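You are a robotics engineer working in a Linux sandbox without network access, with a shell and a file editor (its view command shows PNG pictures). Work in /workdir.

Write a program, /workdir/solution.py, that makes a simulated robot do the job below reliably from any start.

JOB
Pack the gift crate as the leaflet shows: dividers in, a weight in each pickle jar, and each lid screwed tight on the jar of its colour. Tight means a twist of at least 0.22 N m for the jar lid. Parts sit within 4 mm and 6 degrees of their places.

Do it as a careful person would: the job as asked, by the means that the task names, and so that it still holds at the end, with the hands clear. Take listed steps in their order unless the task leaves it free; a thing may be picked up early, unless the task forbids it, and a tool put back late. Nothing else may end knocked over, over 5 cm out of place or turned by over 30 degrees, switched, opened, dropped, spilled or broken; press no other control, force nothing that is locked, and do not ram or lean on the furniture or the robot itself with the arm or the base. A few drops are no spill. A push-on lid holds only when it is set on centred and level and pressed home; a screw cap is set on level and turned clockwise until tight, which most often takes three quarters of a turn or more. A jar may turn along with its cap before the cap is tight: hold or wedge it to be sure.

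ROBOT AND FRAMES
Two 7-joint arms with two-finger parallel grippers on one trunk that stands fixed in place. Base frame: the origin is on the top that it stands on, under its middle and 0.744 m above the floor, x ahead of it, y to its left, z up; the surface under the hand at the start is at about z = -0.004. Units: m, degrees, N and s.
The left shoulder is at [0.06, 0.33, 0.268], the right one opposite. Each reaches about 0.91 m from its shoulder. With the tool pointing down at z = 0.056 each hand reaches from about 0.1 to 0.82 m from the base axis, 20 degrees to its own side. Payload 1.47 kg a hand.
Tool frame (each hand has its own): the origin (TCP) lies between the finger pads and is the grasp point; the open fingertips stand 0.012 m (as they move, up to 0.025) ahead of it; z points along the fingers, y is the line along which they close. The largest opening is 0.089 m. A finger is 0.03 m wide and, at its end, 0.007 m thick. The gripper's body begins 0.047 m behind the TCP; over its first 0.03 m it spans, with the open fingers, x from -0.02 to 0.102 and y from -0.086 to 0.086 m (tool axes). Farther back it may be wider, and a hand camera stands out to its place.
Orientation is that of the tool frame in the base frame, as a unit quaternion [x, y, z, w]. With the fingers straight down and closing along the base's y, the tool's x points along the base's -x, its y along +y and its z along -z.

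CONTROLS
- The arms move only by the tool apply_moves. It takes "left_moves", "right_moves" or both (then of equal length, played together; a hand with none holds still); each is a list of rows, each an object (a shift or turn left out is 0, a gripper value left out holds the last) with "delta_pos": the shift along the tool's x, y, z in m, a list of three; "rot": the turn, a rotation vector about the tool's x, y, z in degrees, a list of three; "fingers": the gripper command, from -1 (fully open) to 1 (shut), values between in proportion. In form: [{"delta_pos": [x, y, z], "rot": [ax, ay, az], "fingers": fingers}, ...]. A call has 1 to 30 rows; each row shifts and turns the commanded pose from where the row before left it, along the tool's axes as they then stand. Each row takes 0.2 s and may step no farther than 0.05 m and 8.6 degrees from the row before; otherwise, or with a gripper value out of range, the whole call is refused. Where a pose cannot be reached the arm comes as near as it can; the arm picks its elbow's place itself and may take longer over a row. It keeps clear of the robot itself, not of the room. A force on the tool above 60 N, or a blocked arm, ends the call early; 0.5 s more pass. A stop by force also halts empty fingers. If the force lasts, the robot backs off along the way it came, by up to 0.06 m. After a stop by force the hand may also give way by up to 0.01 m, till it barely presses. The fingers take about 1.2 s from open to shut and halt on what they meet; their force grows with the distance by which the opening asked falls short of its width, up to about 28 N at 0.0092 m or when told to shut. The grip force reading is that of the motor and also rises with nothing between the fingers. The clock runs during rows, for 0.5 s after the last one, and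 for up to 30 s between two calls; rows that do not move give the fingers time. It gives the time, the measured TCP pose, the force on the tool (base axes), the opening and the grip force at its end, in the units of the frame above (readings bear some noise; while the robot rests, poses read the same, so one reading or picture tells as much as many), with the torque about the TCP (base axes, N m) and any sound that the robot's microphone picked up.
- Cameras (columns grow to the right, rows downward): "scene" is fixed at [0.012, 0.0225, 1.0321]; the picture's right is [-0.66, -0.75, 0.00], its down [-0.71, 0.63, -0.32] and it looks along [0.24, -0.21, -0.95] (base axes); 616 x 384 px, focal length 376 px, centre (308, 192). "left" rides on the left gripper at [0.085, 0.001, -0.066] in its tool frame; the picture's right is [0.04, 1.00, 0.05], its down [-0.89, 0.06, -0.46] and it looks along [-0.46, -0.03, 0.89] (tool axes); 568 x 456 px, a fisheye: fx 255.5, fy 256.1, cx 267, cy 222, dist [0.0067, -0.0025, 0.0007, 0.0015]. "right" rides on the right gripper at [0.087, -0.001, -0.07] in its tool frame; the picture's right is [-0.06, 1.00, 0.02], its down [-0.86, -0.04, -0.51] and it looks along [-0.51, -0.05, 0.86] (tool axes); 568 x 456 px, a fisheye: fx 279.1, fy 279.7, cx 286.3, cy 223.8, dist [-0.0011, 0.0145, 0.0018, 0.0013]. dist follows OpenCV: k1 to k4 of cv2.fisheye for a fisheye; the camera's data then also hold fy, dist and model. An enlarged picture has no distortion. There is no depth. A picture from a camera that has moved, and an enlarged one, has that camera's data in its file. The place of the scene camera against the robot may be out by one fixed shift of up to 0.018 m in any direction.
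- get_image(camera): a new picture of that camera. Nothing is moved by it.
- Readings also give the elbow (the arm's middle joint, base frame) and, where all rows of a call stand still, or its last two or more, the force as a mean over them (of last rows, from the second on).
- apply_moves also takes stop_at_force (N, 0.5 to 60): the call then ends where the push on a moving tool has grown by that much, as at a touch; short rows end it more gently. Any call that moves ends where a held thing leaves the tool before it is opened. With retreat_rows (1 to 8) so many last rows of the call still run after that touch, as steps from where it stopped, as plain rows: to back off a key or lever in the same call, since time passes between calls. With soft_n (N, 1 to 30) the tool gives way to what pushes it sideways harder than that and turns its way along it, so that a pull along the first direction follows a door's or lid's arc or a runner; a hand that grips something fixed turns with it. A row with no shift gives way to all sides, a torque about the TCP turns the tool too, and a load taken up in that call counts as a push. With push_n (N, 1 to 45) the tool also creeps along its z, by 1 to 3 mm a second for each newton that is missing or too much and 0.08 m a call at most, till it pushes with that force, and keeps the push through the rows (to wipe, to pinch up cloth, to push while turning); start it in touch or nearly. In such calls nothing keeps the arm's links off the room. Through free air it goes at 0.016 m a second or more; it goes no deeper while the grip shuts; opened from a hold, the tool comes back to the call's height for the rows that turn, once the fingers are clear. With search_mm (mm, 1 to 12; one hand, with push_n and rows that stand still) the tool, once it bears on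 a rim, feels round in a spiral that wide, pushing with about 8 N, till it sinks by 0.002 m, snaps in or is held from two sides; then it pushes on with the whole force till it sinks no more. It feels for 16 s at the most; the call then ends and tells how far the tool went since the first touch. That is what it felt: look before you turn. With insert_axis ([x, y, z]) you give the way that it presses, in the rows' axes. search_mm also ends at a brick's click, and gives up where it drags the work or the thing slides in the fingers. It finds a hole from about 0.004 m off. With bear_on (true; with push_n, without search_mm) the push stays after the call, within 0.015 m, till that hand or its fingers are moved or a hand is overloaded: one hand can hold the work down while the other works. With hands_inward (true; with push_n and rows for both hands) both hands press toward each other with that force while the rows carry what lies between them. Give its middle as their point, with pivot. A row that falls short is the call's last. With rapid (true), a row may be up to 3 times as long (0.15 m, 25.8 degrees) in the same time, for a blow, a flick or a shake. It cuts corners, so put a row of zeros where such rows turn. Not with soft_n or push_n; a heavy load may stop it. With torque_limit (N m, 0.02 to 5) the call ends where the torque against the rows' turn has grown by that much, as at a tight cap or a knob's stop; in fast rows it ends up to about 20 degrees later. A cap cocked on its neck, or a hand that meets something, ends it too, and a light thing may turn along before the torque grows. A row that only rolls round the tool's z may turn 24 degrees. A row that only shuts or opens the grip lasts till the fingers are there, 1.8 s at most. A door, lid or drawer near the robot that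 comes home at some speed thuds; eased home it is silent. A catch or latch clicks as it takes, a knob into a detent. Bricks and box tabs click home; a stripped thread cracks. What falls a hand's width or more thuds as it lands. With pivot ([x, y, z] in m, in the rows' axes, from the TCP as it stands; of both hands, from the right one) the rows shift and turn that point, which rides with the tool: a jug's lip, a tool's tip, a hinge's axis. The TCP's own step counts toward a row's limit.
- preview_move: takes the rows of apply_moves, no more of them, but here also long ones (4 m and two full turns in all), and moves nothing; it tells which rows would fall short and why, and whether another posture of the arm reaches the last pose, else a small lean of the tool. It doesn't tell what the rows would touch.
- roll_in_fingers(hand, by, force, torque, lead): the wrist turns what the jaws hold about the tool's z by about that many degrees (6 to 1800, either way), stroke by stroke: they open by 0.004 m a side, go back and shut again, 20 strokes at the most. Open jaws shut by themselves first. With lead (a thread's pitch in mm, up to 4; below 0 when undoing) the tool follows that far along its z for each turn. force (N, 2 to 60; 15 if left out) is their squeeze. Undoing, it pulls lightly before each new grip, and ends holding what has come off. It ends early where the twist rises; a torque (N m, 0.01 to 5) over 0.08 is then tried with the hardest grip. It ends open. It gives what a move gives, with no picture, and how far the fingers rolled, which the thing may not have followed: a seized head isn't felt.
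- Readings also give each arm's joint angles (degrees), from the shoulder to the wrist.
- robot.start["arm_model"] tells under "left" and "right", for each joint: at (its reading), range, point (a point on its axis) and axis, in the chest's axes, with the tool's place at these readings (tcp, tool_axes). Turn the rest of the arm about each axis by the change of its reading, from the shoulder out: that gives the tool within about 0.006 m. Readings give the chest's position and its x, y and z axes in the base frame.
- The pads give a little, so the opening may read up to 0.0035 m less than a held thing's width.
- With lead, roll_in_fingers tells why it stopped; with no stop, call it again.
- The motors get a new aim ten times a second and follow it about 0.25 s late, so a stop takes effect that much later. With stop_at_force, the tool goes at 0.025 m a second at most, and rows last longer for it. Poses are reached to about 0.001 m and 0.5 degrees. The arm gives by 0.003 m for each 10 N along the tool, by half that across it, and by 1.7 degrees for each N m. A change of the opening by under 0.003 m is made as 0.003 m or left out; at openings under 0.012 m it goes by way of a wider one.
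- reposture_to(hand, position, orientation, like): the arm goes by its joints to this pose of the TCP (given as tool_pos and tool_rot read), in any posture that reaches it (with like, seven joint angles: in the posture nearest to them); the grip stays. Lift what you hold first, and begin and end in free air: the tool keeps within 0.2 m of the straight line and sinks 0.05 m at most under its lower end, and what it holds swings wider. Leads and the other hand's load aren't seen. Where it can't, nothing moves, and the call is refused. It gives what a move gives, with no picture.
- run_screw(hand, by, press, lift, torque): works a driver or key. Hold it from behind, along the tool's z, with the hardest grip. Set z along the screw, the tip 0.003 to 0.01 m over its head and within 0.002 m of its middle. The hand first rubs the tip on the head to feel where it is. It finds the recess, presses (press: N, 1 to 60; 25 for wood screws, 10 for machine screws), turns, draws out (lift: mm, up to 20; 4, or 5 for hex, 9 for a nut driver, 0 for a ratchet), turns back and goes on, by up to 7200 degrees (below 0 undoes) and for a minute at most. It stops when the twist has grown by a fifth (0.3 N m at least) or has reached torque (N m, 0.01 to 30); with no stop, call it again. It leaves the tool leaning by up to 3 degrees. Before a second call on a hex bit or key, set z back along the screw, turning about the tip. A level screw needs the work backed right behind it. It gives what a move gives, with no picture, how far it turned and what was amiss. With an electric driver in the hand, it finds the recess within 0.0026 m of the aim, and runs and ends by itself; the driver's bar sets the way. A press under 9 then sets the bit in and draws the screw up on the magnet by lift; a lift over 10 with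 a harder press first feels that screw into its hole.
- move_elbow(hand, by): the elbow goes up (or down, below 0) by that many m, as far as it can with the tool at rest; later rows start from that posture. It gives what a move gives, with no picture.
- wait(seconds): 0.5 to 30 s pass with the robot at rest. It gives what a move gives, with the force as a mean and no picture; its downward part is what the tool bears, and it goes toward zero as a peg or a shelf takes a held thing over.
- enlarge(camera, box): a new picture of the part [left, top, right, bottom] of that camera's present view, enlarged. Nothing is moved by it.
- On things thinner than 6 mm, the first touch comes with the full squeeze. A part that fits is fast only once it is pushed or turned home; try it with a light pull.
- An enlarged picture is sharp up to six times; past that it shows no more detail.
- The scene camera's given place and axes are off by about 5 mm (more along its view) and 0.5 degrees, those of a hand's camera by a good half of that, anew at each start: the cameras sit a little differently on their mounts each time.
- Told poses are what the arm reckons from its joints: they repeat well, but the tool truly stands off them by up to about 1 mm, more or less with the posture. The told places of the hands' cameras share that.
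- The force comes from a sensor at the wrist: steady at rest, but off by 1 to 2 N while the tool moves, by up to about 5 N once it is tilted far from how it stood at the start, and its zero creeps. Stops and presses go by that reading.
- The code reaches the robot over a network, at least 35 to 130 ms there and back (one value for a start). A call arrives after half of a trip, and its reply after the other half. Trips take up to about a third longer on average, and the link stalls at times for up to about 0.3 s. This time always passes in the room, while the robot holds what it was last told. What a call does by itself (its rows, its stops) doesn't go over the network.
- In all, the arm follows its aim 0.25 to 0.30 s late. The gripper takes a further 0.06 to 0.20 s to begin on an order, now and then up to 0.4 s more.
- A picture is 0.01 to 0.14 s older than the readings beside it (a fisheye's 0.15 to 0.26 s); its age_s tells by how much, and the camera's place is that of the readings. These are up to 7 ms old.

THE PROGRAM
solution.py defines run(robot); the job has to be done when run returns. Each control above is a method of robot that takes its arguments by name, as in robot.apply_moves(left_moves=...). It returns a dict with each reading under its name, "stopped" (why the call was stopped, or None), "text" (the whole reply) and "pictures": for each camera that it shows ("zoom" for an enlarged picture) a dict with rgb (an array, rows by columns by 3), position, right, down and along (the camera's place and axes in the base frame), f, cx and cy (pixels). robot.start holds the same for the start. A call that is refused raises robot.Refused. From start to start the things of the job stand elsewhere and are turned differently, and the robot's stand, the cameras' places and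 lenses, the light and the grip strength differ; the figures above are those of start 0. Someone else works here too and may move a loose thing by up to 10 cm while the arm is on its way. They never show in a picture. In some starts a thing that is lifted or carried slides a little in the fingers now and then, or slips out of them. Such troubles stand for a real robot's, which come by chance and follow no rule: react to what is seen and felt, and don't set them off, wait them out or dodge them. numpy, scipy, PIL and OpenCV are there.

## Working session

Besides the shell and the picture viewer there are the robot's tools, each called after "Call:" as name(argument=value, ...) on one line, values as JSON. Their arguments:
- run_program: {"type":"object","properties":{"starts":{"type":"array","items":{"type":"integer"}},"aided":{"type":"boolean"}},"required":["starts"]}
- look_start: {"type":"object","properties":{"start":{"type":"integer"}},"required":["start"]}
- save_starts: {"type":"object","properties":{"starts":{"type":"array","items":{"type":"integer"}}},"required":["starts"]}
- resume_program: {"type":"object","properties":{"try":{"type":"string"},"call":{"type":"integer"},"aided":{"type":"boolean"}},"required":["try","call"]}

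Start 0 reads:
t: 0.0
left_tool_pos: [0.4625, -0.0139, 0.3237]
left_tool_rot: [0.0, 1.0, 0.0, 0.0]
left_wrist_force: [0.0, 0.0, 0.0]
left_wrist_torque: [0.0, 0.0, 0.0]
left_opening: 0.0888
left_finger_force: 0.0
left_joint angles: [30.2, 10.3, 11.7, 88.8, -2.1, 81.1, -138.0]
left_elbow: [0.1438, 0.269, 0.5469]
right_tool_pos: [0.475, -0.4148, 0.3019]
right_tool_rot: [0.0, 1.0, 0.0, 0.0]
right_wrist_force: [0.0, 0.0, 0.0]
right_wrist_torque: [0.0, 0.0, 0.0]
right_opening: 0.0888
right_finger_force: 0.0
right_joint angles: [-61.1, -15.6, 43.9, 116.1, 11.1, 75.5, 158.9]
right_elbow: [0.071, -0.2751, 0.5601]
chest position: [0.0001, 0.0001, 0.268]
chest axes: [[1.0, 0.0005, 0.0], [-0.0005, 1.0, 0.0], [0.0, 0.0, 1.0]]
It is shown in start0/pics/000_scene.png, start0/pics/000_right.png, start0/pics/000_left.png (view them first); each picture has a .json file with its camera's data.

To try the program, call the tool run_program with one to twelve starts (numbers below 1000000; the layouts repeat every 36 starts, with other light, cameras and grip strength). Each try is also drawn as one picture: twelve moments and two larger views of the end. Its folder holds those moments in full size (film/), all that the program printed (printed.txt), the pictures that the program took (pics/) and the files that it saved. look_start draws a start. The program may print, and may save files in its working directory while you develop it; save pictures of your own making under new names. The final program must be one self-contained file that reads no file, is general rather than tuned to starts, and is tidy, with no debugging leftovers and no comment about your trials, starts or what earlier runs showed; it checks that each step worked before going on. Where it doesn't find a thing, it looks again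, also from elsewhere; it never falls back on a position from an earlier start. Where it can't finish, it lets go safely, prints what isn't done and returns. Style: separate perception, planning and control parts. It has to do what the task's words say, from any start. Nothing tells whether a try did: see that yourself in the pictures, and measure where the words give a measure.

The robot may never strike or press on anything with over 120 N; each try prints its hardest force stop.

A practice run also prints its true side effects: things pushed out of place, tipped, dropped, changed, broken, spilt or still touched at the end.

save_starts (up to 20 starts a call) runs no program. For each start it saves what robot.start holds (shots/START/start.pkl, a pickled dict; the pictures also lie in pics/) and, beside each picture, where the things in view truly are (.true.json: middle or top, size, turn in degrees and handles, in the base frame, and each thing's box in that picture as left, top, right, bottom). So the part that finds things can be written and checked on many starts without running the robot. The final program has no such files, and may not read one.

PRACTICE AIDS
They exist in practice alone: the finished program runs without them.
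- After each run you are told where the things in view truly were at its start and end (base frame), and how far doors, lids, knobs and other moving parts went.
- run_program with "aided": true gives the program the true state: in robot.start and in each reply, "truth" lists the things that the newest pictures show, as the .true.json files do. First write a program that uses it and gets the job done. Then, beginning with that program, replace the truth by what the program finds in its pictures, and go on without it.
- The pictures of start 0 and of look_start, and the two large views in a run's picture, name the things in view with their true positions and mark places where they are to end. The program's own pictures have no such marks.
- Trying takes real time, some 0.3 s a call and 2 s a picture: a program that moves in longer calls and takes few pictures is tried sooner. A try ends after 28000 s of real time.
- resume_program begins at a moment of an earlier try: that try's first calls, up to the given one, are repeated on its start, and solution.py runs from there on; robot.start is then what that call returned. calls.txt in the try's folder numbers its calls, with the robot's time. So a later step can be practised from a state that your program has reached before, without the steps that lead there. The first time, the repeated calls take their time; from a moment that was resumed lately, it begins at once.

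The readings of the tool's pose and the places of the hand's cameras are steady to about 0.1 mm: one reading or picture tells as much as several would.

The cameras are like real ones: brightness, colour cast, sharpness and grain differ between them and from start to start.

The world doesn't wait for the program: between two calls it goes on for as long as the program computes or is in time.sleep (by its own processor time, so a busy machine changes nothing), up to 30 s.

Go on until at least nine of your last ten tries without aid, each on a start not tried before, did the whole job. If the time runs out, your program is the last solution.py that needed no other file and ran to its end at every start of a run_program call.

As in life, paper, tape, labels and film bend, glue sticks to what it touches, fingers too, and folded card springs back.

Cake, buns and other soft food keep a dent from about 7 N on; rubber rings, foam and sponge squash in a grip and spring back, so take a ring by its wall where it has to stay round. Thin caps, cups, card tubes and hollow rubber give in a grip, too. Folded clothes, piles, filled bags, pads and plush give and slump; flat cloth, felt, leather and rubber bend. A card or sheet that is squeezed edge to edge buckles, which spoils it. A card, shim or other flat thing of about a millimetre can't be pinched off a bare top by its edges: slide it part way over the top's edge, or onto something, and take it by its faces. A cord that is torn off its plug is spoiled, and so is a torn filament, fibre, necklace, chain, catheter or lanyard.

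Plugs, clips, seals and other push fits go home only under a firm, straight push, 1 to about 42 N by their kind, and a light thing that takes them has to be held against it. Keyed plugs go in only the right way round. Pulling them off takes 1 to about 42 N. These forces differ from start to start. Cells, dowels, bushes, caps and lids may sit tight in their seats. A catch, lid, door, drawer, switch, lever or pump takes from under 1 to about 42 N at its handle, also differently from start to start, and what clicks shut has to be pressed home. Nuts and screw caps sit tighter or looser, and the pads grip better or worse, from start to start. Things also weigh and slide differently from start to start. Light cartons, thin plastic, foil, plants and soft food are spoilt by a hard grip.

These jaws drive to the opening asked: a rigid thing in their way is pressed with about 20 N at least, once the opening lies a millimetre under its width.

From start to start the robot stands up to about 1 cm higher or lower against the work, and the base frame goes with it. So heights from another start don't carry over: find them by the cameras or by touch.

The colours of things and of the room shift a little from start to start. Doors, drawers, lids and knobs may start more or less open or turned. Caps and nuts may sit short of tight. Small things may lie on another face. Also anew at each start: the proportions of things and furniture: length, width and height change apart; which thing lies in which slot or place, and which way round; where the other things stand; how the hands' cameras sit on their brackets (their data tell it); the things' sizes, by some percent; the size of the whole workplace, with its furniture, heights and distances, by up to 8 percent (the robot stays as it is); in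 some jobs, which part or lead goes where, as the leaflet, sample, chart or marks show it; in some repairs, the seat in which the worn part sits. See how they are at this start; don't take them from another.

```bash
cd /workdir; ls -laR . | head -50; cat start0/pics/*.json; nproc; free -g; python3 -V; pip list 2>/dev/null | head -60
```

```text
.:
total 16
drwxr-xr-x  4 agent agent 4096 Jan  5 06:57 .
drwxr-xr-x 22 root  root  4096 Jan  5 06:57 ..
drwxr-xr-x  2 agent agent 4096 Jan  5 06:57 pics
drwxr-xr-x  3 agent agent 4096 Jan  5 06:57 start0

./pics:
total 8
drwxr-xr-x 2 agent agent 4096 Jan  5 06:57 .
drwxr-xr-x 4 agent agent 4096 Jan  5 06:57 ..

./start0:
total 12
drwxr-xr-x 3 agent agent 4096 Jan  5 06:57 .
drwxr-xr-x 4 agent agent 4096 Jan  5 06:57 ..
drwxr-xr-x 2 agent agent 4096 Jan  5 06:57 pics

./start0/pics:
total 1144
drwxr-xr-x 2 agent agent   4096 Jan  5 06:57 .
drwxr-xr-x 3 agent agent   4096 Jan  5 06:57 ..
-rw-r--r-- 1 agent agent    275 Jan  1  1970 000_left.json
-rw-r--r-- 1 agent agent 369689 Jan  1  1970 000_left.png
-rw-r--r-- 1 agent agent    277 Jan  1  1970 000_right.json
-rw-r--r-- 1 agent agent 385044 Jan  1  1970 000_right.png
-rw-r--r-- 1 agent agent    196 Jan  1  1970 000_scene.json
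-rw-r--r-- 1 agent agent 386363 Jan  1  1970 000_scene.png
{"position": [0.3765, -0.013, 0.3905], "right": [-0.0372, 0.9977, -0.0554], "down": [0.8862, 0.0586, 0.4595], "along": [0.4617, -0.032, -0.8865], "f": 255.5, "cx": 267.0, "cy": 222.0, "fy": 256.1, "dist": [0.0067, -0.0025, 0.0007, 0.0015], "model": "fisheye", "age_s": 0.163}{"position": [0.3876, -0.4165, 0.3728], "right": [0.0617, 0.9978, -0.0238], "down": [0.8603, -0.0411, 0.5081], "along": [0.5061, -0.0519, -0.8609], "f": 279.1, "cx": 286.3, "cy": 223.8, "fy": 279.7, "dist": [-0.0011, 0.0145, 0.0018, 0.0013], "model": "fisheye", "age_s": 0.172}{"position": [0.012, 0.0225, 1.0321], "right": [-0.6612, -0.7502, 0.0], "down": [-0.7118, 0.6274, -0.3159], "along": [0.237, -0.2089, -0.9488], "f": 376.5, "cx": 308.0, "cy": 192.0, "age_s": 0.03}2
               total        used        free      shared  buff/cache   available
Mem:               3           0           3           0           0           3
Swap:              0           0           0
Python 3.13.15
```

View /workdir/start0/pics/000_scene.png

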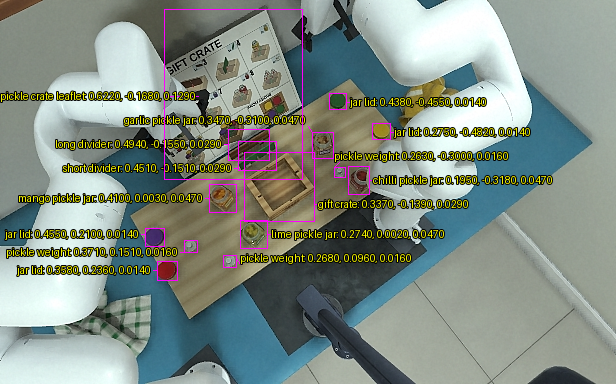

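View /workdir/start0/pics/000_right.png

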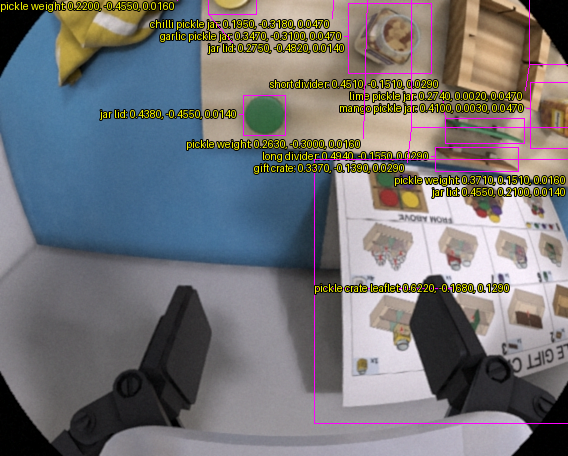

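View /workdir/start0/pics/000_left.png

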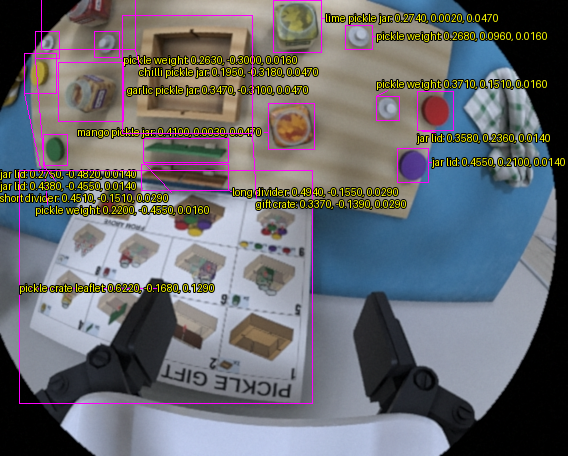

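Call:
save_starts(starts=[0,1,2,3,4,5,6,7,8,9,10,11,12,13,14,15,16,17])

```text
shots/0: start.pkl, pics/000_scene.true.json, pics/000_right.true.json, pics/000_left.true.json
shots/1: start.pkl, pics/000_scene.true.json, pics/000_right.true.json, pics/000_left.true.json
shots/2: start.pkl, pics/000_scene.true.json, pics/000_right.true.json, pics/000_left.true.json
shots/3: start.pkl, pics/000_scene.true.json, pics/000_right.true.json, pics/000_left.true.json
shots/4: start.pkl, pics/000_scene.true.json, pics/000_right.true.json, pics/000_left.true.json
shots/5: start.pkl, pics/000_scene.true.json, pics/000_right.true.json, pics/000_left.true.json
shots/6: start.pkl, pics/000_scene.true.json, pics/000_right.true.json, pics/000_left.true.json
shots/7: start.pkl, pics/000_scene.true.json, pics/000_right.true.json, pics/000_left.true.json
shots/8: start.pkl, pics/000_scene.true.json, pics/000_right.true.json, pics/000_left.true.json
shots/9: start.pkl, pics/000_scene.true.json, pics/000_right.true.json, pics/000_left.true.json
shots/10: start.pkl, pics/000_scene.true.json, pics/000_right.true.json, pics/000_left.true.json
shots/11: start.pkl, pics/000_scene.true.json, pics/000_right.true.json, pics/000_left.true.json
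shots/12: start.pkl, pics/000_scene.true.json, pics/000_right.true.json, pics/000_left.true.json
shots/13: start.pkl, pics/000_scene.true.json, pics/000_right.true.json, pics/000_left.true.json
shots/14: start.pkl, pics/000_scene.true.json, pics/000_right.true.json, pics/000_left.true.json
shots/15: start.pkl, pics/000_scene.true.json, pics/000_right.true.json, pics/000_left.true.json
shots/16: start.pkl, pics/000_scene.true.json, pics/000_right.true.json, pics/000_left.true.json
shots/17: start.pkl, pics/000_scene.true.json, pics/000_right.true.json, pics/000_left.true.json
```

```bash
cd /workdir; ls -R shots | head -30; cat shots/0/pics/*scene*.true.json; python3 -c "
import pickle
d=pickle.load(open('shots/0/start.pkl','rb'))
for k,v in d.items():
    if k!='pictures': print(k, v)
for k,v in d['pictures'].items(): print(k,{a:(b if a!='rgb' else b.shape) for a,b in v.items()})
"; python3 -c "
import numpy, scipy, cv2, PIL
print(numpy.__version__, scipy.__version__, cv2.__version__, PIL.__version__)
import importlib
for m in ['matplotlib','sklearn','torch','skimage','numba','mujoco']:
    try: importlib.import_module(m); print(m,'ok')
    except Exception as e: print(m,'no')
"; which gcc g++ cc
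```

```text
shots:
0
1
10
11
12
13
14
15
16
17
2
3
4
5
6
7
8
9

shots/0:
pics
start.pkl

shots/0/pics:
000_left.json
000_left.png
000_left.true.json
000_right.json
000_right.png
{"time_s": 0.0, "things": [{"name": "long divider", "centre": [0.494, -0.155, 0.029], "size": [0.133, 0.004, 0.045], "yaw": 84.0, "tilt": 0, "foot_top_z": [0.007, 0.052], "box": [228, 129, 269, 160]}, {"name": "short divider", "centre": [0.451, -0.151, 0.029], "size": [0.12, 0.004, 0.045], "yaw": 84.0, "tilt": 0, "foot_top_z": [0.007, 0.052], "box": [238, 141, 276, 170]}, {"name": "mango pickle jar", "centre": [0.41, 0.003, 0.047], "size": [0.052, 0.052, 0.08], "yaw": 15.0, "tilt": 0, "foot_top_z": [0.007, 0.087], "box": [209, 184, 236, 212]}, {"name": "pickle weight", "centre": [0.268, 0.096, 0.016], "size": [0.032, 0.032, 0.019], "yaw": 97.0, "tilt": 0, "foot_top_z": [0.007, 0.026], "box": [223, 255, 236, 267]}, {"name": "lime pickle jar", "centre": [0.274, 0.002, 0.047], "size": [0.052, 0.052, 0.08], "yaw": 99.0, "tilt": 0, "foot_top_z": [0.007, 0.087], "box": [240, 220, 267, 248]}, {"name": "pickle weight", "centre": [0.263, -0.3, 0.016], "size": [0.032, 0.032, 0.019], "yaw": 93.0, "tilt": 0, "foot_top_z": [0.007, 0.026], "box": [334, 167, 345, 177]}, {"name": "garlic pickle jar", "centre": [0.347, -0.31, 0.047], "size": [0.052, 0.052, 0.08], "yaw": -118.0, "tilt": 0, "foot_top_z": [0.007, 0.087], "box": [312, 132, 333, 158]}, {"name": "pickle weight", "centre": [0.371, 0.151, 0.016], "size": [0.032, 0.032, 0.019], "yaw": 99.0, "tilt": 0, "foot_top_z": [0.007, 0.026], "box": [184, 240, 197, 252]}, {"name": "chilli pickle jar", "centre": [0.195, -0.318, 0.047], "size": [0.052, 0.052, 0.08], "yaw": 178.0, "tilt": 0, "foot_top_z": [0.007, 0.087], "box": [348, 166, 369, 194]}, {"name": "pickle weight",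 "centre": [0.22, -0.455, 0.016], "size": [0.032, 0.032, 0.019], "yaw": -29.0, "tilt": 0, "foot_top_z": [0.007, 0.026]}, {"name": "jar lid", "centre": [0.275, -0.482, 0.014], "size": [0.049, 0.049, 0.014], "yaw": 68.0, "tilt": 0, "foot_top_z": [0.007, 0.021], "box": [372, 123, 390, 139]}, {"name": "jar lid", "centre": [0.438, -0.455, 0.014], "size": [0.049, 0.049, 0.014], "yaw": -105.0, "tilt": 0, "foot_top_z": [0.007, 0.021], "box": [329, 93, 346, 109]}, {"name": "jar lid", "centre": [0.455, 0.21, 0.014], "size": [0.049, 0.049, 0.014], "yaw": 66.0, "tilt": 0, "foot_top_z": [0.007, 0.021], "box": [145, 228, 164, 246]}, {"name": "jar lid", "centre": [0.358, 0.236, 0.014], "size": [0.049, 0.049, 0.014], "yaw": 155.0, "tilt": 0, "foot_top_z": [0.007, 0.021], "box": [157, 261, 177, 280]}, {"name": "pickle crate leaflet", "centre": [0.622, -0.168, 0.129], "size": [0.42, 0.193, 0.265], "yaw": -96.0, "tilt": 0, "foot_top_z": [-0.004, 0.261], "box": [164, 9, 302, 179]}, {"name": "gift crate", "centre": [0.337, -0.139, 0.029], "size": [0.149, 0.131, 0.043], "yaw": -96.0, "tilt": 0, "foot_top_z": [0.007, 0.05], "box": [244, 152, 314, 221]}]}stopped None
text t: 0.0
left_tool_pos: [0.4625, -0.0139, 0.3237]
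left_tool_rot: [0.0, 1.0, 0.0, 0.0]
left_wrist_force: [0.0, 0.0, 0.0]
left_wrist_torque: [0.0, 0.0, 0.0]
left_opening: 0.0888
left_finger_force: 0.0
left_joint angles: [30.2, 10.3, 11.7, 88.8, -2.1, 81.1, -138.0]
left_elbow: [0.1438, 0.269, 0.5469]
right_tool_pos: [0.475, -0.4148, 0.3019]
right_tool_rot: [0.0, 1.0, 0.0, 0.0]
right_wrist_force: [0.0, 0.0, 0.0]
right_wrist_torque: [0.0, 0.0, 0.0]
right_opening: 0.0888
right_finger_force: 0.0
right_joint angles: [-61.1, -15.6, 43.9, 116.1, 11.1, 75.5, 158.9]
right_elbow: [0.071, -0.2751, 0.5601]
chest position: [0.0001, 0.0001, 0.268]
chest axes: [[1.0, 0.0005, 0.0], [-0.0005, 1.0, 0.0], [0.0, 0.0, 1.0]]
t 0.0
left_tool_pos [0.4625, -0.0139, 0.3237]
left_tool_rot [0.0, 1.0, 0.0, 0.0]
left_wrist_force [0.0, 0.0, 0.0]
left_wrist_torque [0.0, 0.0, 0.0]
left_opening 0.0888
left_finger_force 0.0
left_joint angles [30.2, 10.3, 11.7, 88.8, -2.1, 81.1, -138.0]
left_elbow [0.1438, 0.269, 0.5469]
right_tool_pos [0.475, -0.4148, 0.3019]
right_tool_rot [0.0, 1.0, 0.0, 0.0]
right_wrist_force [0.0, 0.0, 0.0]
right_wrist_torque [0.0, 0.0, 0.0]
right_opening 0.0888
right_finger_force 0.0
right_joint angles [-61.1, -15.6, 43.9, 116.1, 11.1, 75.5, 158.9]
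right_elbow [0.071, -0.2751, 0.5601]
chest position [0.0001, 0.0001, 0.268]
chest axes [[1.0, 0.0005, 0.0], [-0.0005, 1.0, 0.0], [0.0, 0.0, 1.0]]
arm_model {'left': {'at': [30.16, 10.32, 11.7, 88.8, -2.11, 81.11, -138.0], 'range': [[-175.0, 175.0], [-116.0, 118.0], [-175.0, 175.0], [-3.0, 181.0], [-175.0, 175.0], [-95.0, 178.0], [-175.0, 175.0]], 'point': [[0.06, 0.33, 0.0], [0.06, 0.33, 0.0], [0.1054, 0.3036, 0.2883], [0.1438, 0.269, 0.2791], [0.406, 0.0367, 0.3026], [0.406, 0.0367, 0.3026], [0.4625, -0.0142, 0.2056]], 'axis': [[0.0, 0.0, -1.0], [0.5024, 0.8646, 0.0], [-0.1549, 0.09, -0.9838], [0.6645, 0.7464, -0.0363], [-0.7342, 0.6611, 0.1548], [0.6692, 0.7431, 0.0001], [0.0001, -0.0003, 1.0]], 'slides': [False, False, False, False, False, False, False], 'tcp': [0.4625, -0.0141, 0.0558], 'tool_axes': [[-1.0, 0.0001, 0.0001], [0.0001, 1.0, 0.0003], [-0.0001, 0.0003, -1.0]]}, 'right': {'at': [-61.08, -15.61, 43.85, 116.1, 11.11, 75.55, 158.89], 'range': [[-175.0, 175.0], [-116.0, 118.0], [-175.0, 175.0], [-3.0, 181.0], [-175.0, 175.0], [-95.0, 178.0], [-175.0, 175.0]], 'point': [[0.06, -0.33, 0.0], [0.06, -0.33, 0.0], [0.0219, -0.261, 0.2822], [0.0714, -0.2753, 0.2924], [0.4038, -0.3877, 0.2806], [0.4038, -0.3877, 0.2806], [0.4747, -0.415, 0.1836]], 'axis': [[0.0, 0.0, 1.0], [0.8753, 0.4835, 0.0], [-0.1301, 0.2355, 0.9631], [0.3086, 0.9328, -0.1864], [0.9034, -0.3487, -0.2496], [0.3602, 0.9329, 0.0003], [0.0001, 0.0002, -1.0]], 'slides': [False, False, False, False, False, False, False], 'tcp': [0.4748, -0.415, 0.0338], 'tool_axes': [[-1.0, 0.0001, -0.0001], [0.0001, 1.0, 0.0002], [0.0001, 0.0002, -1.0]]}}
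scene {'position': array([0.012 , 0.0225, 1.0321]), 'right': array([-0.6612, -0.7502,  0.    ]), 'down': array([-0.7118,  0.6274, -0.3159]), 'along': array([ 0.237 , -0.2089, -0.9488]), 'f': 376.5, 'cx': 308.0, 'cy': 192.0, 'age_s': 0.03, 'rgb': (384, 616, 3)}
right {'position': array([ 0.3876, -0.4165,  0.3728]), 'right': array([ 0.0617,  0.9978, -0.0238]), 'down': array([ 0.8603, -0.0411,  0.5081]), 'along': array([ 0.5061, -0.0519, -0.8609]), 'f': 279.1, 'cx': 286.3, 'cy': 223.8, 'fy': 279.7, 'dist': array([-0.0011,  0.0145,  0.0018,  0.0013]), 'model': 'fisheye', 'age_s': 0.172, 'rgb': (456, 568, 3)}
left {'position': array([ 0.3765, -0.013 ,  0.3905]), 'right': array([-0.0372,  0.9977, -0.0554]), 'down': array([0.8862, 0.0586, 0.4595]), 'along': array([ 0.4617, -0.032 , -0.8865]), 'f': 255.5, 'cx': 267.0, 'cy': 222.0, 'fy': 256.1, 'dist': array([ 0.0067, -0.0025,  0.0007,  0.0015]), 'model': 'fisheye', 'age_s': 0.163, 'rgb': (456, 568, 3)}
2.3.5 1.16.1 4.12.0 12.3.0
matplotlib no
sklearn no
torch no
skimage no
numba no
mujoco okwhich: no gcc in (/usr/local/sbin:/usr/local/bin:/usr/sbin:/usr/bin:/sbin:/bin)
which: no g++ in (/usr/local/sbin:/usr/local/bin:/usr/sbin:/usr/bin:/sbin:/bin)
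which: no cc in (/usr/local/sbin:/usr/local/bin:/usr/sbin:/usr/bin:/sbin:/bin)
```

Call:
save_starts(starts=[18,19,20,21,22,23,24,25,26,27,28,29,30,31,32,33,34,35])

```text
shots/18: start.pkl, pics/000_scene.true.json, pics/000_right.true.json, pics/000_left.true.json
shots/19: start.pkl, pics/000_scene.true.json, pics/000_right.true.json, pics/000_left.true.json
shots/20: start.pkl, pics/000_scene.true.json, pics/000_right.true.json, pics/000_left.true.json
shots/21: start.pkl, pics/000_scene.true.json, pics/000_right.true.json, pics/000_left.true.json
shots/22: start.pkl, pics/000_scene.true.json, pics/000_right.true.json, pics/000_left.true.json
shots/23: start.pkl, pics/000_scene.true.json, pics/000_right.true.json, pics/000_left.true.json
shots/24: start.pkl, pics/000_scene.true.json, pics/000_right.true.json, pics/000_left.true.json
shots/25: start.pkl, pics/000_scene.true.json, pics/000_right.true.json, pics/000_left.true.json
shots/26: start.pkl, pics/000_scene.true.json, pics/000_right.true.json, pics/000_left.true.json
shots/27: start.pkl, pics/000_scene.true.json, pics/000_right.true.json, pics/000_left.true.json
shots/28: start.pkl, pics/000_scene.true.json, pics/000_right.true.json, pics/000_left.true.json
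shots/29: start.pkl, pics/000_scene.true.json, pics/000_right.true.json, pics/000_left.true.json
shots/30: start.pkl, pics/000_scene.true.json, pics/000_right.true.json, pics/000_left.true.json
shots/31: start.pkl, pics/000_scene.true.json, pics/000_right.true.json, pics/000_left.true.json
shots/32: start.pkl, pics/000_scene.true.json, pics/000_right.true.json, pics/000_left.true.json
shots/33: start.pkl, pics/000_scene.true.json, pics/000_right.true.json, pics/000_left.true.json
shots/34: start.pkl, pics/000_scene.true.json, pics/000_right.true.json, pics/000_left.true.json
shots/35: start.pkl, pics/000_scene.true.json, pics/000_right.true.json, pics/000_left.true.json
```

```bash
cd /workdir; mkdir -p dev view; cat > dev/sheet.py <<'E'
import sys, cv2, numpy as np
def sheet(ims, cols, out, scale=1.0, labels=None):
    ims=[cv2.imread(i) if isinstance(i,str) else i for i in ims]
    if scale!=1: ims=[cv2.resize(i,None,fx=scale,fy=scale,interpolation=cv2.INTER_AREA if scale<1 else cv2.INTER_CUBIC) for i in ims]
    h=max(i.shape[0] for i in ims); w=max(i.shape[1] for i in ims)
    rows=(len(ims)+cols-1)//cols
    S=np.zeros((rows*h,cols*w,3),np.uint8)
    for k,i in enumerate(ims):
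        i=i.copy()
        if i.ndim==2: i=cv2.cvtColor(i,cv2.COLOR_GRAY2BGR)
        if labels: cv2.putText(i,str(labels[k]),(4,16),0,0.55,(255,0,255),2)
        S[k//cols*h:k//cols*h+i.shape[0],k%cols*w:k%cols*w+i.shape[1]]=i
    cv2.imwrite(out,S)
if __name__=='__main__':
    sheet(sys.argv[4:],int(sys.argv[2]),sys.argv[1],float(sys.argv[3]),[a.split('/')[-1][:-4] for a in sys.argv[4:]])
E
python3 - <<'E'
import sys; sys.path.insert(0,'dev')
from sheet import sheet
sheet([f'shots/{i}/pics/000_scene.png' for i in range(9)],3,'view/a.png',1,list(range(9)))
import json
for i in range(36):
    T={}
    al=[]
    for c in ['scene','left','right']:
        for t in json.load(open(f'shots/{i}/pics/000_{c}.true.json'))['things']:
            T[(t['name'],tuple(t['centre']))]=t
    d={}
    for t in T.values(): d.setdefault(t['name'],[]).append(t)
    s=f'{i} n={len(T)} '
    for n in ['gift crate','long divider','short divider']:
        t=d[n][0]; s+=f"{n[:5]} {t['centre'][:2]} {[round(x*1000) for x in t['size']]} {t['yaw']:.0f} | "
    s+=f"z{t['foot_top_z'][0]}"
    for n in ['mango pickle jar','pickle weight','jar lid']:
        if n in d: t=d[n][0]; s+=f" {[round(x*1000) for x in t['size']]}"
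    print(s)
E
```

```text
0 n=16 gift  [0.337, -0.139] [149, 131, 43] -96 | long  [0.494, -0.155] [133, 4, 45] 84 | short [0.451, -0.151] [120, 4, 45] 84 | z0.007 [52, 52, 80] [32, 32, 19] [49, 49, 14]
1 n=16 gift  [0.339, -0.036] [139, 122, 45] -101 | long  [0.469, -0.067] [124, 4, 47] 79 | short [0.444, -0.057] [112, 4, 47] 79 | z0.009 [48, 48, 85] [30, 30, 20] [46, 46, 15]
2 n=16 gift  [0.341, 0.067] [149, 131, 45] -100 | long  [0.508, 0.028] [133, 4, 47] 79 | short [0.454, 0.048] [120, 4, 47] -125 | z0.007 [52, 52, 83] [32, 32, 19] [49, 49, 15]
3 n=16 gift  [0.314, -0.098] [144, 127, 45] -88 | long  [0.467, -0.092] [129, 4, 47] 92 | short [0.425, -0.094] [117, 4, 47] 92 | z0.003 [50, 50, 84] [31, 31, 20] [47, 47, 15]
4 n=16 gift  [0.31, -0.046] [144, 126, 45] -95 | long  [0.421, -0.056] [128, 4, 46] -95 | short [0.444, -0.075] [116, 4, 46] -91 | z0.006 [50, 50, 83] [31, 31, 19] [47, 47, 15]
5 n=16 gift  [0.35, 0.015] [138, 121, 43] -86 | long  [0.496, 0.025] [123, 4, 45] 94 | short [0.457, 0.022] [112, 4, 45] 94 | z0.009 [48, 48, 81] [30, 30, 19] [45, 45, 14]
6 n=16 gift  [0.324, 0.009] [139, 122, 45] -91 | long  [0.471, 0.006] [124, 4, 47] 89 | short [0.446, 0.03] [112, 4, 47] -85 | z0.008 [48, 48, 84] [30, 30, 19] [46, 46, 15]
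7 n=16 gift  [0.37, -0.014] [139, 122, 45] -86 | long  [0.517, -0.005] [124, 4, 47] 94 | short [0.46, -0.008] [113, 4, 47] 89 | z0.007 [49, 49, 83] [30, 30, 19] [46, 46, 15]
8 n=16 gift  [0.326, 0.081] [149, 131, 43] -85 | long  [0.483, 0.094] [133, 4, 45] 95 | short [0.441, 0.09] [120, 4, 45] 95 | z0.01 [52, 52, 80] [32, 32, 19] [49, 49, 14]
9 n=16 gift  [0.33, 0.06] [138, 122, 43] -88 | long  [0.422, 0.069] [124, 4, 45] 87 | short [0.461, 0.075] [112, 4, 45] 84 | z0.01 [48, 48, 81] [30, 30, 19] [46, 46, 14]
10 n=16 gift  [0.328, -0.015] [147, 129, 43] -96 | long  [0.483, -0.03] [131, 4, 45] 84 | short [0.441, -0.026] [119, 4, 45] 84 | z0.002 [51, 51, 80] [32, 32, 19] [48, 48, 14]
11 n=16 gift  [0.295, 0.11] [143, 125, 43] -95 | long  [0.405, 0.101] [127, 4, 45] 85 | short [0.446, 0.097] [116, 4, 45] 85 | z0.005 [50, 50, 80] [31, 31, 19] [47, 47, 14]
12 n=16 gift  [0.362, 0.055] [148, 130, 44] -81 | long  [0.517, 0.078] [132, 4, 46] 99 | short [0.474, 0.071] [120, 4, 46] 99 | z0.01 [52, 52, 82] [32, 32, 19] [49, 49, 14]
13 n=16 gift  [0.343, -0.064] [144, 126, 43] -88 | long  [0.482, -0.045] [128, 4, 45] 89 | short [0.454, -0.061] [116, 4, 45] 92 | z0.002 [50, 50, 80] [31, 31, 19] [47, 47, 14]
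14 n=16 gift  [0.331, 0.025] [141, 124, 43] -83 | long  [0.48, 0.043] [126, 4, 45] 97 | short [0.452, 0.036] [114, 4, 45] 97 | z0.009 [49, 49, 80] [31, 31, 19] [46, 46, 14]
15 n=16 gift  [0.323, 0.003] [142, 125, 46] -94 | long  [0.473, -0.008] [127, 4, 48] 86 | short [0.432, -0.005] [115, 4, 48] 86 | z0.006 [50, 50, 86] [31, 31, 20] [47, 47, 15]
16 n=16 gift  [0.324, -0.003] [146, 128, 45] -97 | long  [0.478, -0.021] [130, 4, 47] 83 | short [0.436, -0.016] [118, 4, 47] 83 | z0.004 [51, 51, 84] [32, 32, 19] [48, 48, 15]
17 n=16 gift  [0.357, -0.131] [148, 130, 45] -92 | long  [0.501, -0.135] [132, 4, 47] 87 | short [0.472, -0.135] [120, 4, 47] 88 | z0.008 [52, 52, 85] [32, 32, 20] [49, 49, 15]
18 n=16 gift  [0.333, -0.022] [148, 131, 43] -92 | long  [0.461, -0.023] [132, 4, 45] 88 | short [0.49, -0.026] [120, 4, 45] 88 | z0.01 [52, 52, 80] [32, 32, 19] [49, 49, 14]
19 n=16 gift  [0.35, 0.031] [138, 122, 43] -80 | long  [0.483, 0.041] [124, 4, 45] 99 | short [0.439, 0.044] [112, 4, 45] 103 | z0.002 [48, 48, 80] [30, 30, 19] [46, 46, 14]
20 n=16 gift  [0.315, -0.007] [141, 124, 43] -87 | long  [0.424, -0.002] [126, 4, 45] 93 | short [0.452, -0.01] [114, 4, 45] 90 | z0.002 [49, 49, 80] [31, 31, 19] [46, 46, 14]
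21 n=16 gift  [0.407, -0.397] [145, 127, 44] -76 | long  [0.534, -0.353] [129, 4, 46] 111 | short [0.515, -0.37] [117, 4, 46] 104 | z0.01 [50, 50, 82] [31, 31, 19] [48, 48, 14]
22 n=16 gift  [0.351, -0.015] [143, 126, 46] -101 | long  [0.46, -0.037] [128, 4, 48] -101 | short [0.5, -0.045] [116, 4, 48] -101 | z0.01 [50, 50, 86] [31, 31, 20] [47, 47, 15]
23 n=16 gift  [0.37, 0.012] [149, 131, 43] -97 | long  [0.527, -0.006] [133, 4, 45] 83 | short [0.484, -0.001] [120, 4, 45] 83 | z0.003 [52, 52, 81] [32, 32, 19] [49, 49, 14]
24 n=16 gift  [0.341, -0.108] [143, 125, 45] -97 | long  [0.472, -0.134] [127, 4, 47] 82 | short [0.45, -0.121] [115, 4, 47] 83 | z0.011 [50, 50, 84] [31, 31, 20] [47, 47, 15]
25 n=16 gift  [0.345, 0.014] [140, 123, 44] -83 | long  [0.453, 0.026] [125, 4, 46] -83 | short [0.473, 0.043] [114, 4, 46] -88 | z0.005 [49, 49, 83] [31, 31, 19] [46, 46, 14]
26 n=16 gift  [0.34, -0.067] [146, 129, 44] -98 | long  [0.494, -0.088] [130, 4, 46] 82 | short [0.452, -0.082] [118, 4, 46] -73 | z0.005 [51, 51, 82] [32, 32, 19] [48, 48, 14]
27 n=16 gift  [0.337, -0.016] [144, 126, 43] -99 | long  [0.447, -0.034] [128, 4, 45] 81 | short [0.488, -0.041] [116, 4, 45] 81 | z0.009 [50, 50, 80] [31, 31, 19] [47, 47, 14]
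28 n=16 gift  [0.339, 0.085] [141, 124, 46] -78 | long  [0.432, 0.102] [126, 4, 48] 103 | short [0.474, 0.096] [114, 4, 48] 101 | z0.005 [49, 49, 85] [31, 31, 20] [46, 46, 15]
29 n=16 gift  [0.352, 0.081] [146, 129, 46] -101 | long  [0.463, 0.059] [131, 4, 48] 79 | short [0.504, 0.052] [118, 4, 48] 79 | z0.006 [51, 51, 86] [32, 32, 20] [48, 48, 15]
30 n=16 gift  [0.36, 0.023] [138, 121, 44] -86 | long  [0.506, 0.032] [123, 4, 46] 94 | short [0.467, 0.03] [112, 4, 46] 119 | z0.005 [48, 48, 82] [30, 30, 19] [45, 45, 14]
31 n=16 gift  [0.339, 0.096] [138, 121, 45] -87 | long  [0.484, 0.104] [123, 4, 47] 93 | short [0.445, 0.102] [112, 4, 47] 69 | z0.011 [48, 48, 84] [30, 30, 20] [45, 45, 15]
32 n=16 gift  [0.371, 0.107] [136, 119, 43] -100 | long  [0.461, 0.086] [121, 4, 45] -101 | short [0.513, 0.082] [110, 4, 45] -100 | z0.007 [47, 47, 80] [30, 30, 19] [45, 45, 14]
33 n=16 gift  [0.343, 0.086] [141, 124, 45] -99 | long  [0.464, 0.07] [125, 4, 46] 84 | short [0.49, 0.063] [114, 4, 46] 81 | z0.006 [49, 49, 83] [31, 31, 19] [46, 46, 15]
34 n=16 gift  [0.331, -0.153] [148, 130, 43] -100 | long  [0.444, -0.172] [132, 4, 45] -100 | short [0.486, -0.179] [120, 4, 45] -100 | z0.006 [52, 52, 80] [32, 32, 19] [49, 49, 14]
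35 n=16 gift  [0.402, -0.405] [149, 131, 43] -79 | long  [0.557, -0.374] [133, 4, 45] 101 | short [0.496, -0.37] [121, 4, 45] 104 | z0.007 [52, 52, 81] [32, 32, 19] [49, 49, 14]
```

View /workdir/view/a.png

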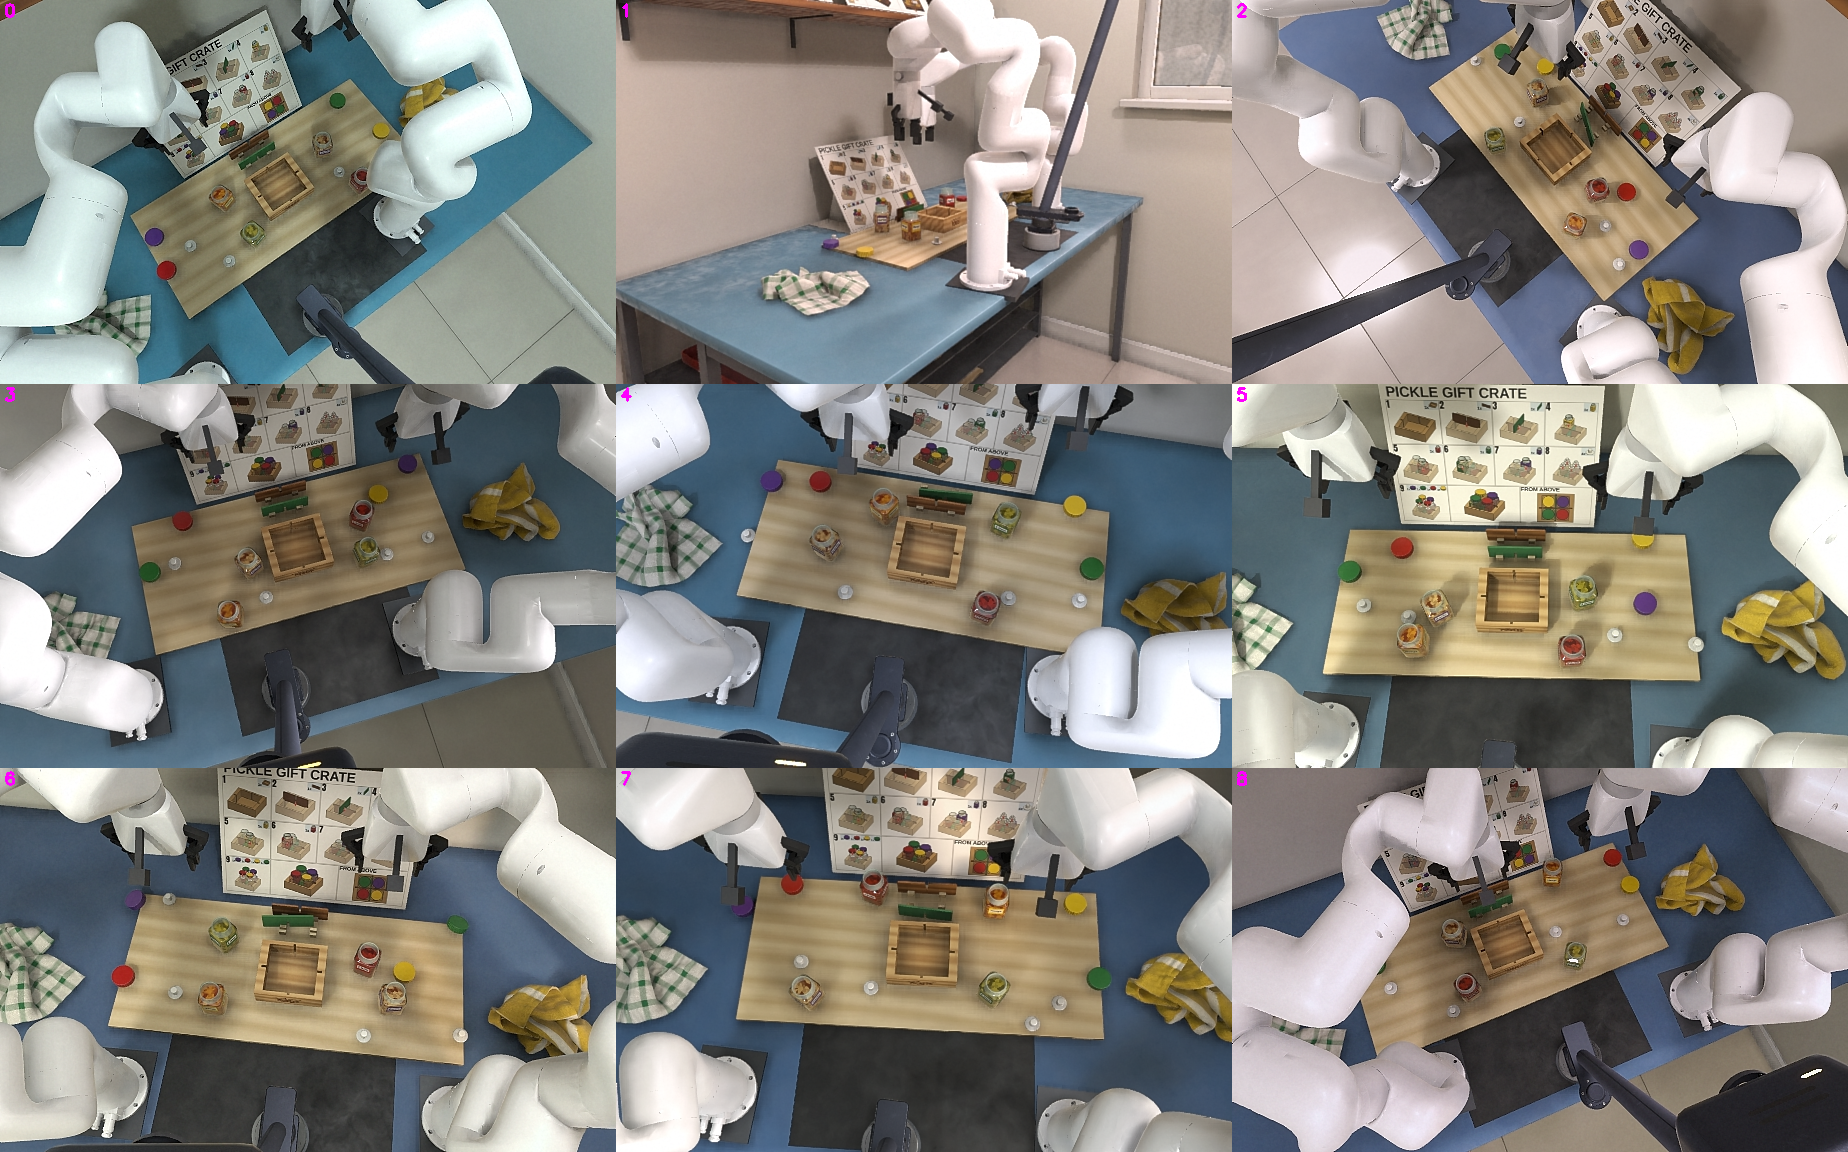

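```bash
cd /workdir; python3 - <<'E'
import sys; sys.path.insert(0,'dev')
from sheet import sheet
sheet([f'shots/{i}/pics/000_scene.png' for i in range(9,21)],3,'view/a.png',1,list(range(9,21)))
sheet([f'shots/{i}/pics/000_scene.png' for i in range(21,36)],3,'view/b.png',1,list(range(21,36)))
E
```

```text
(no output)
```

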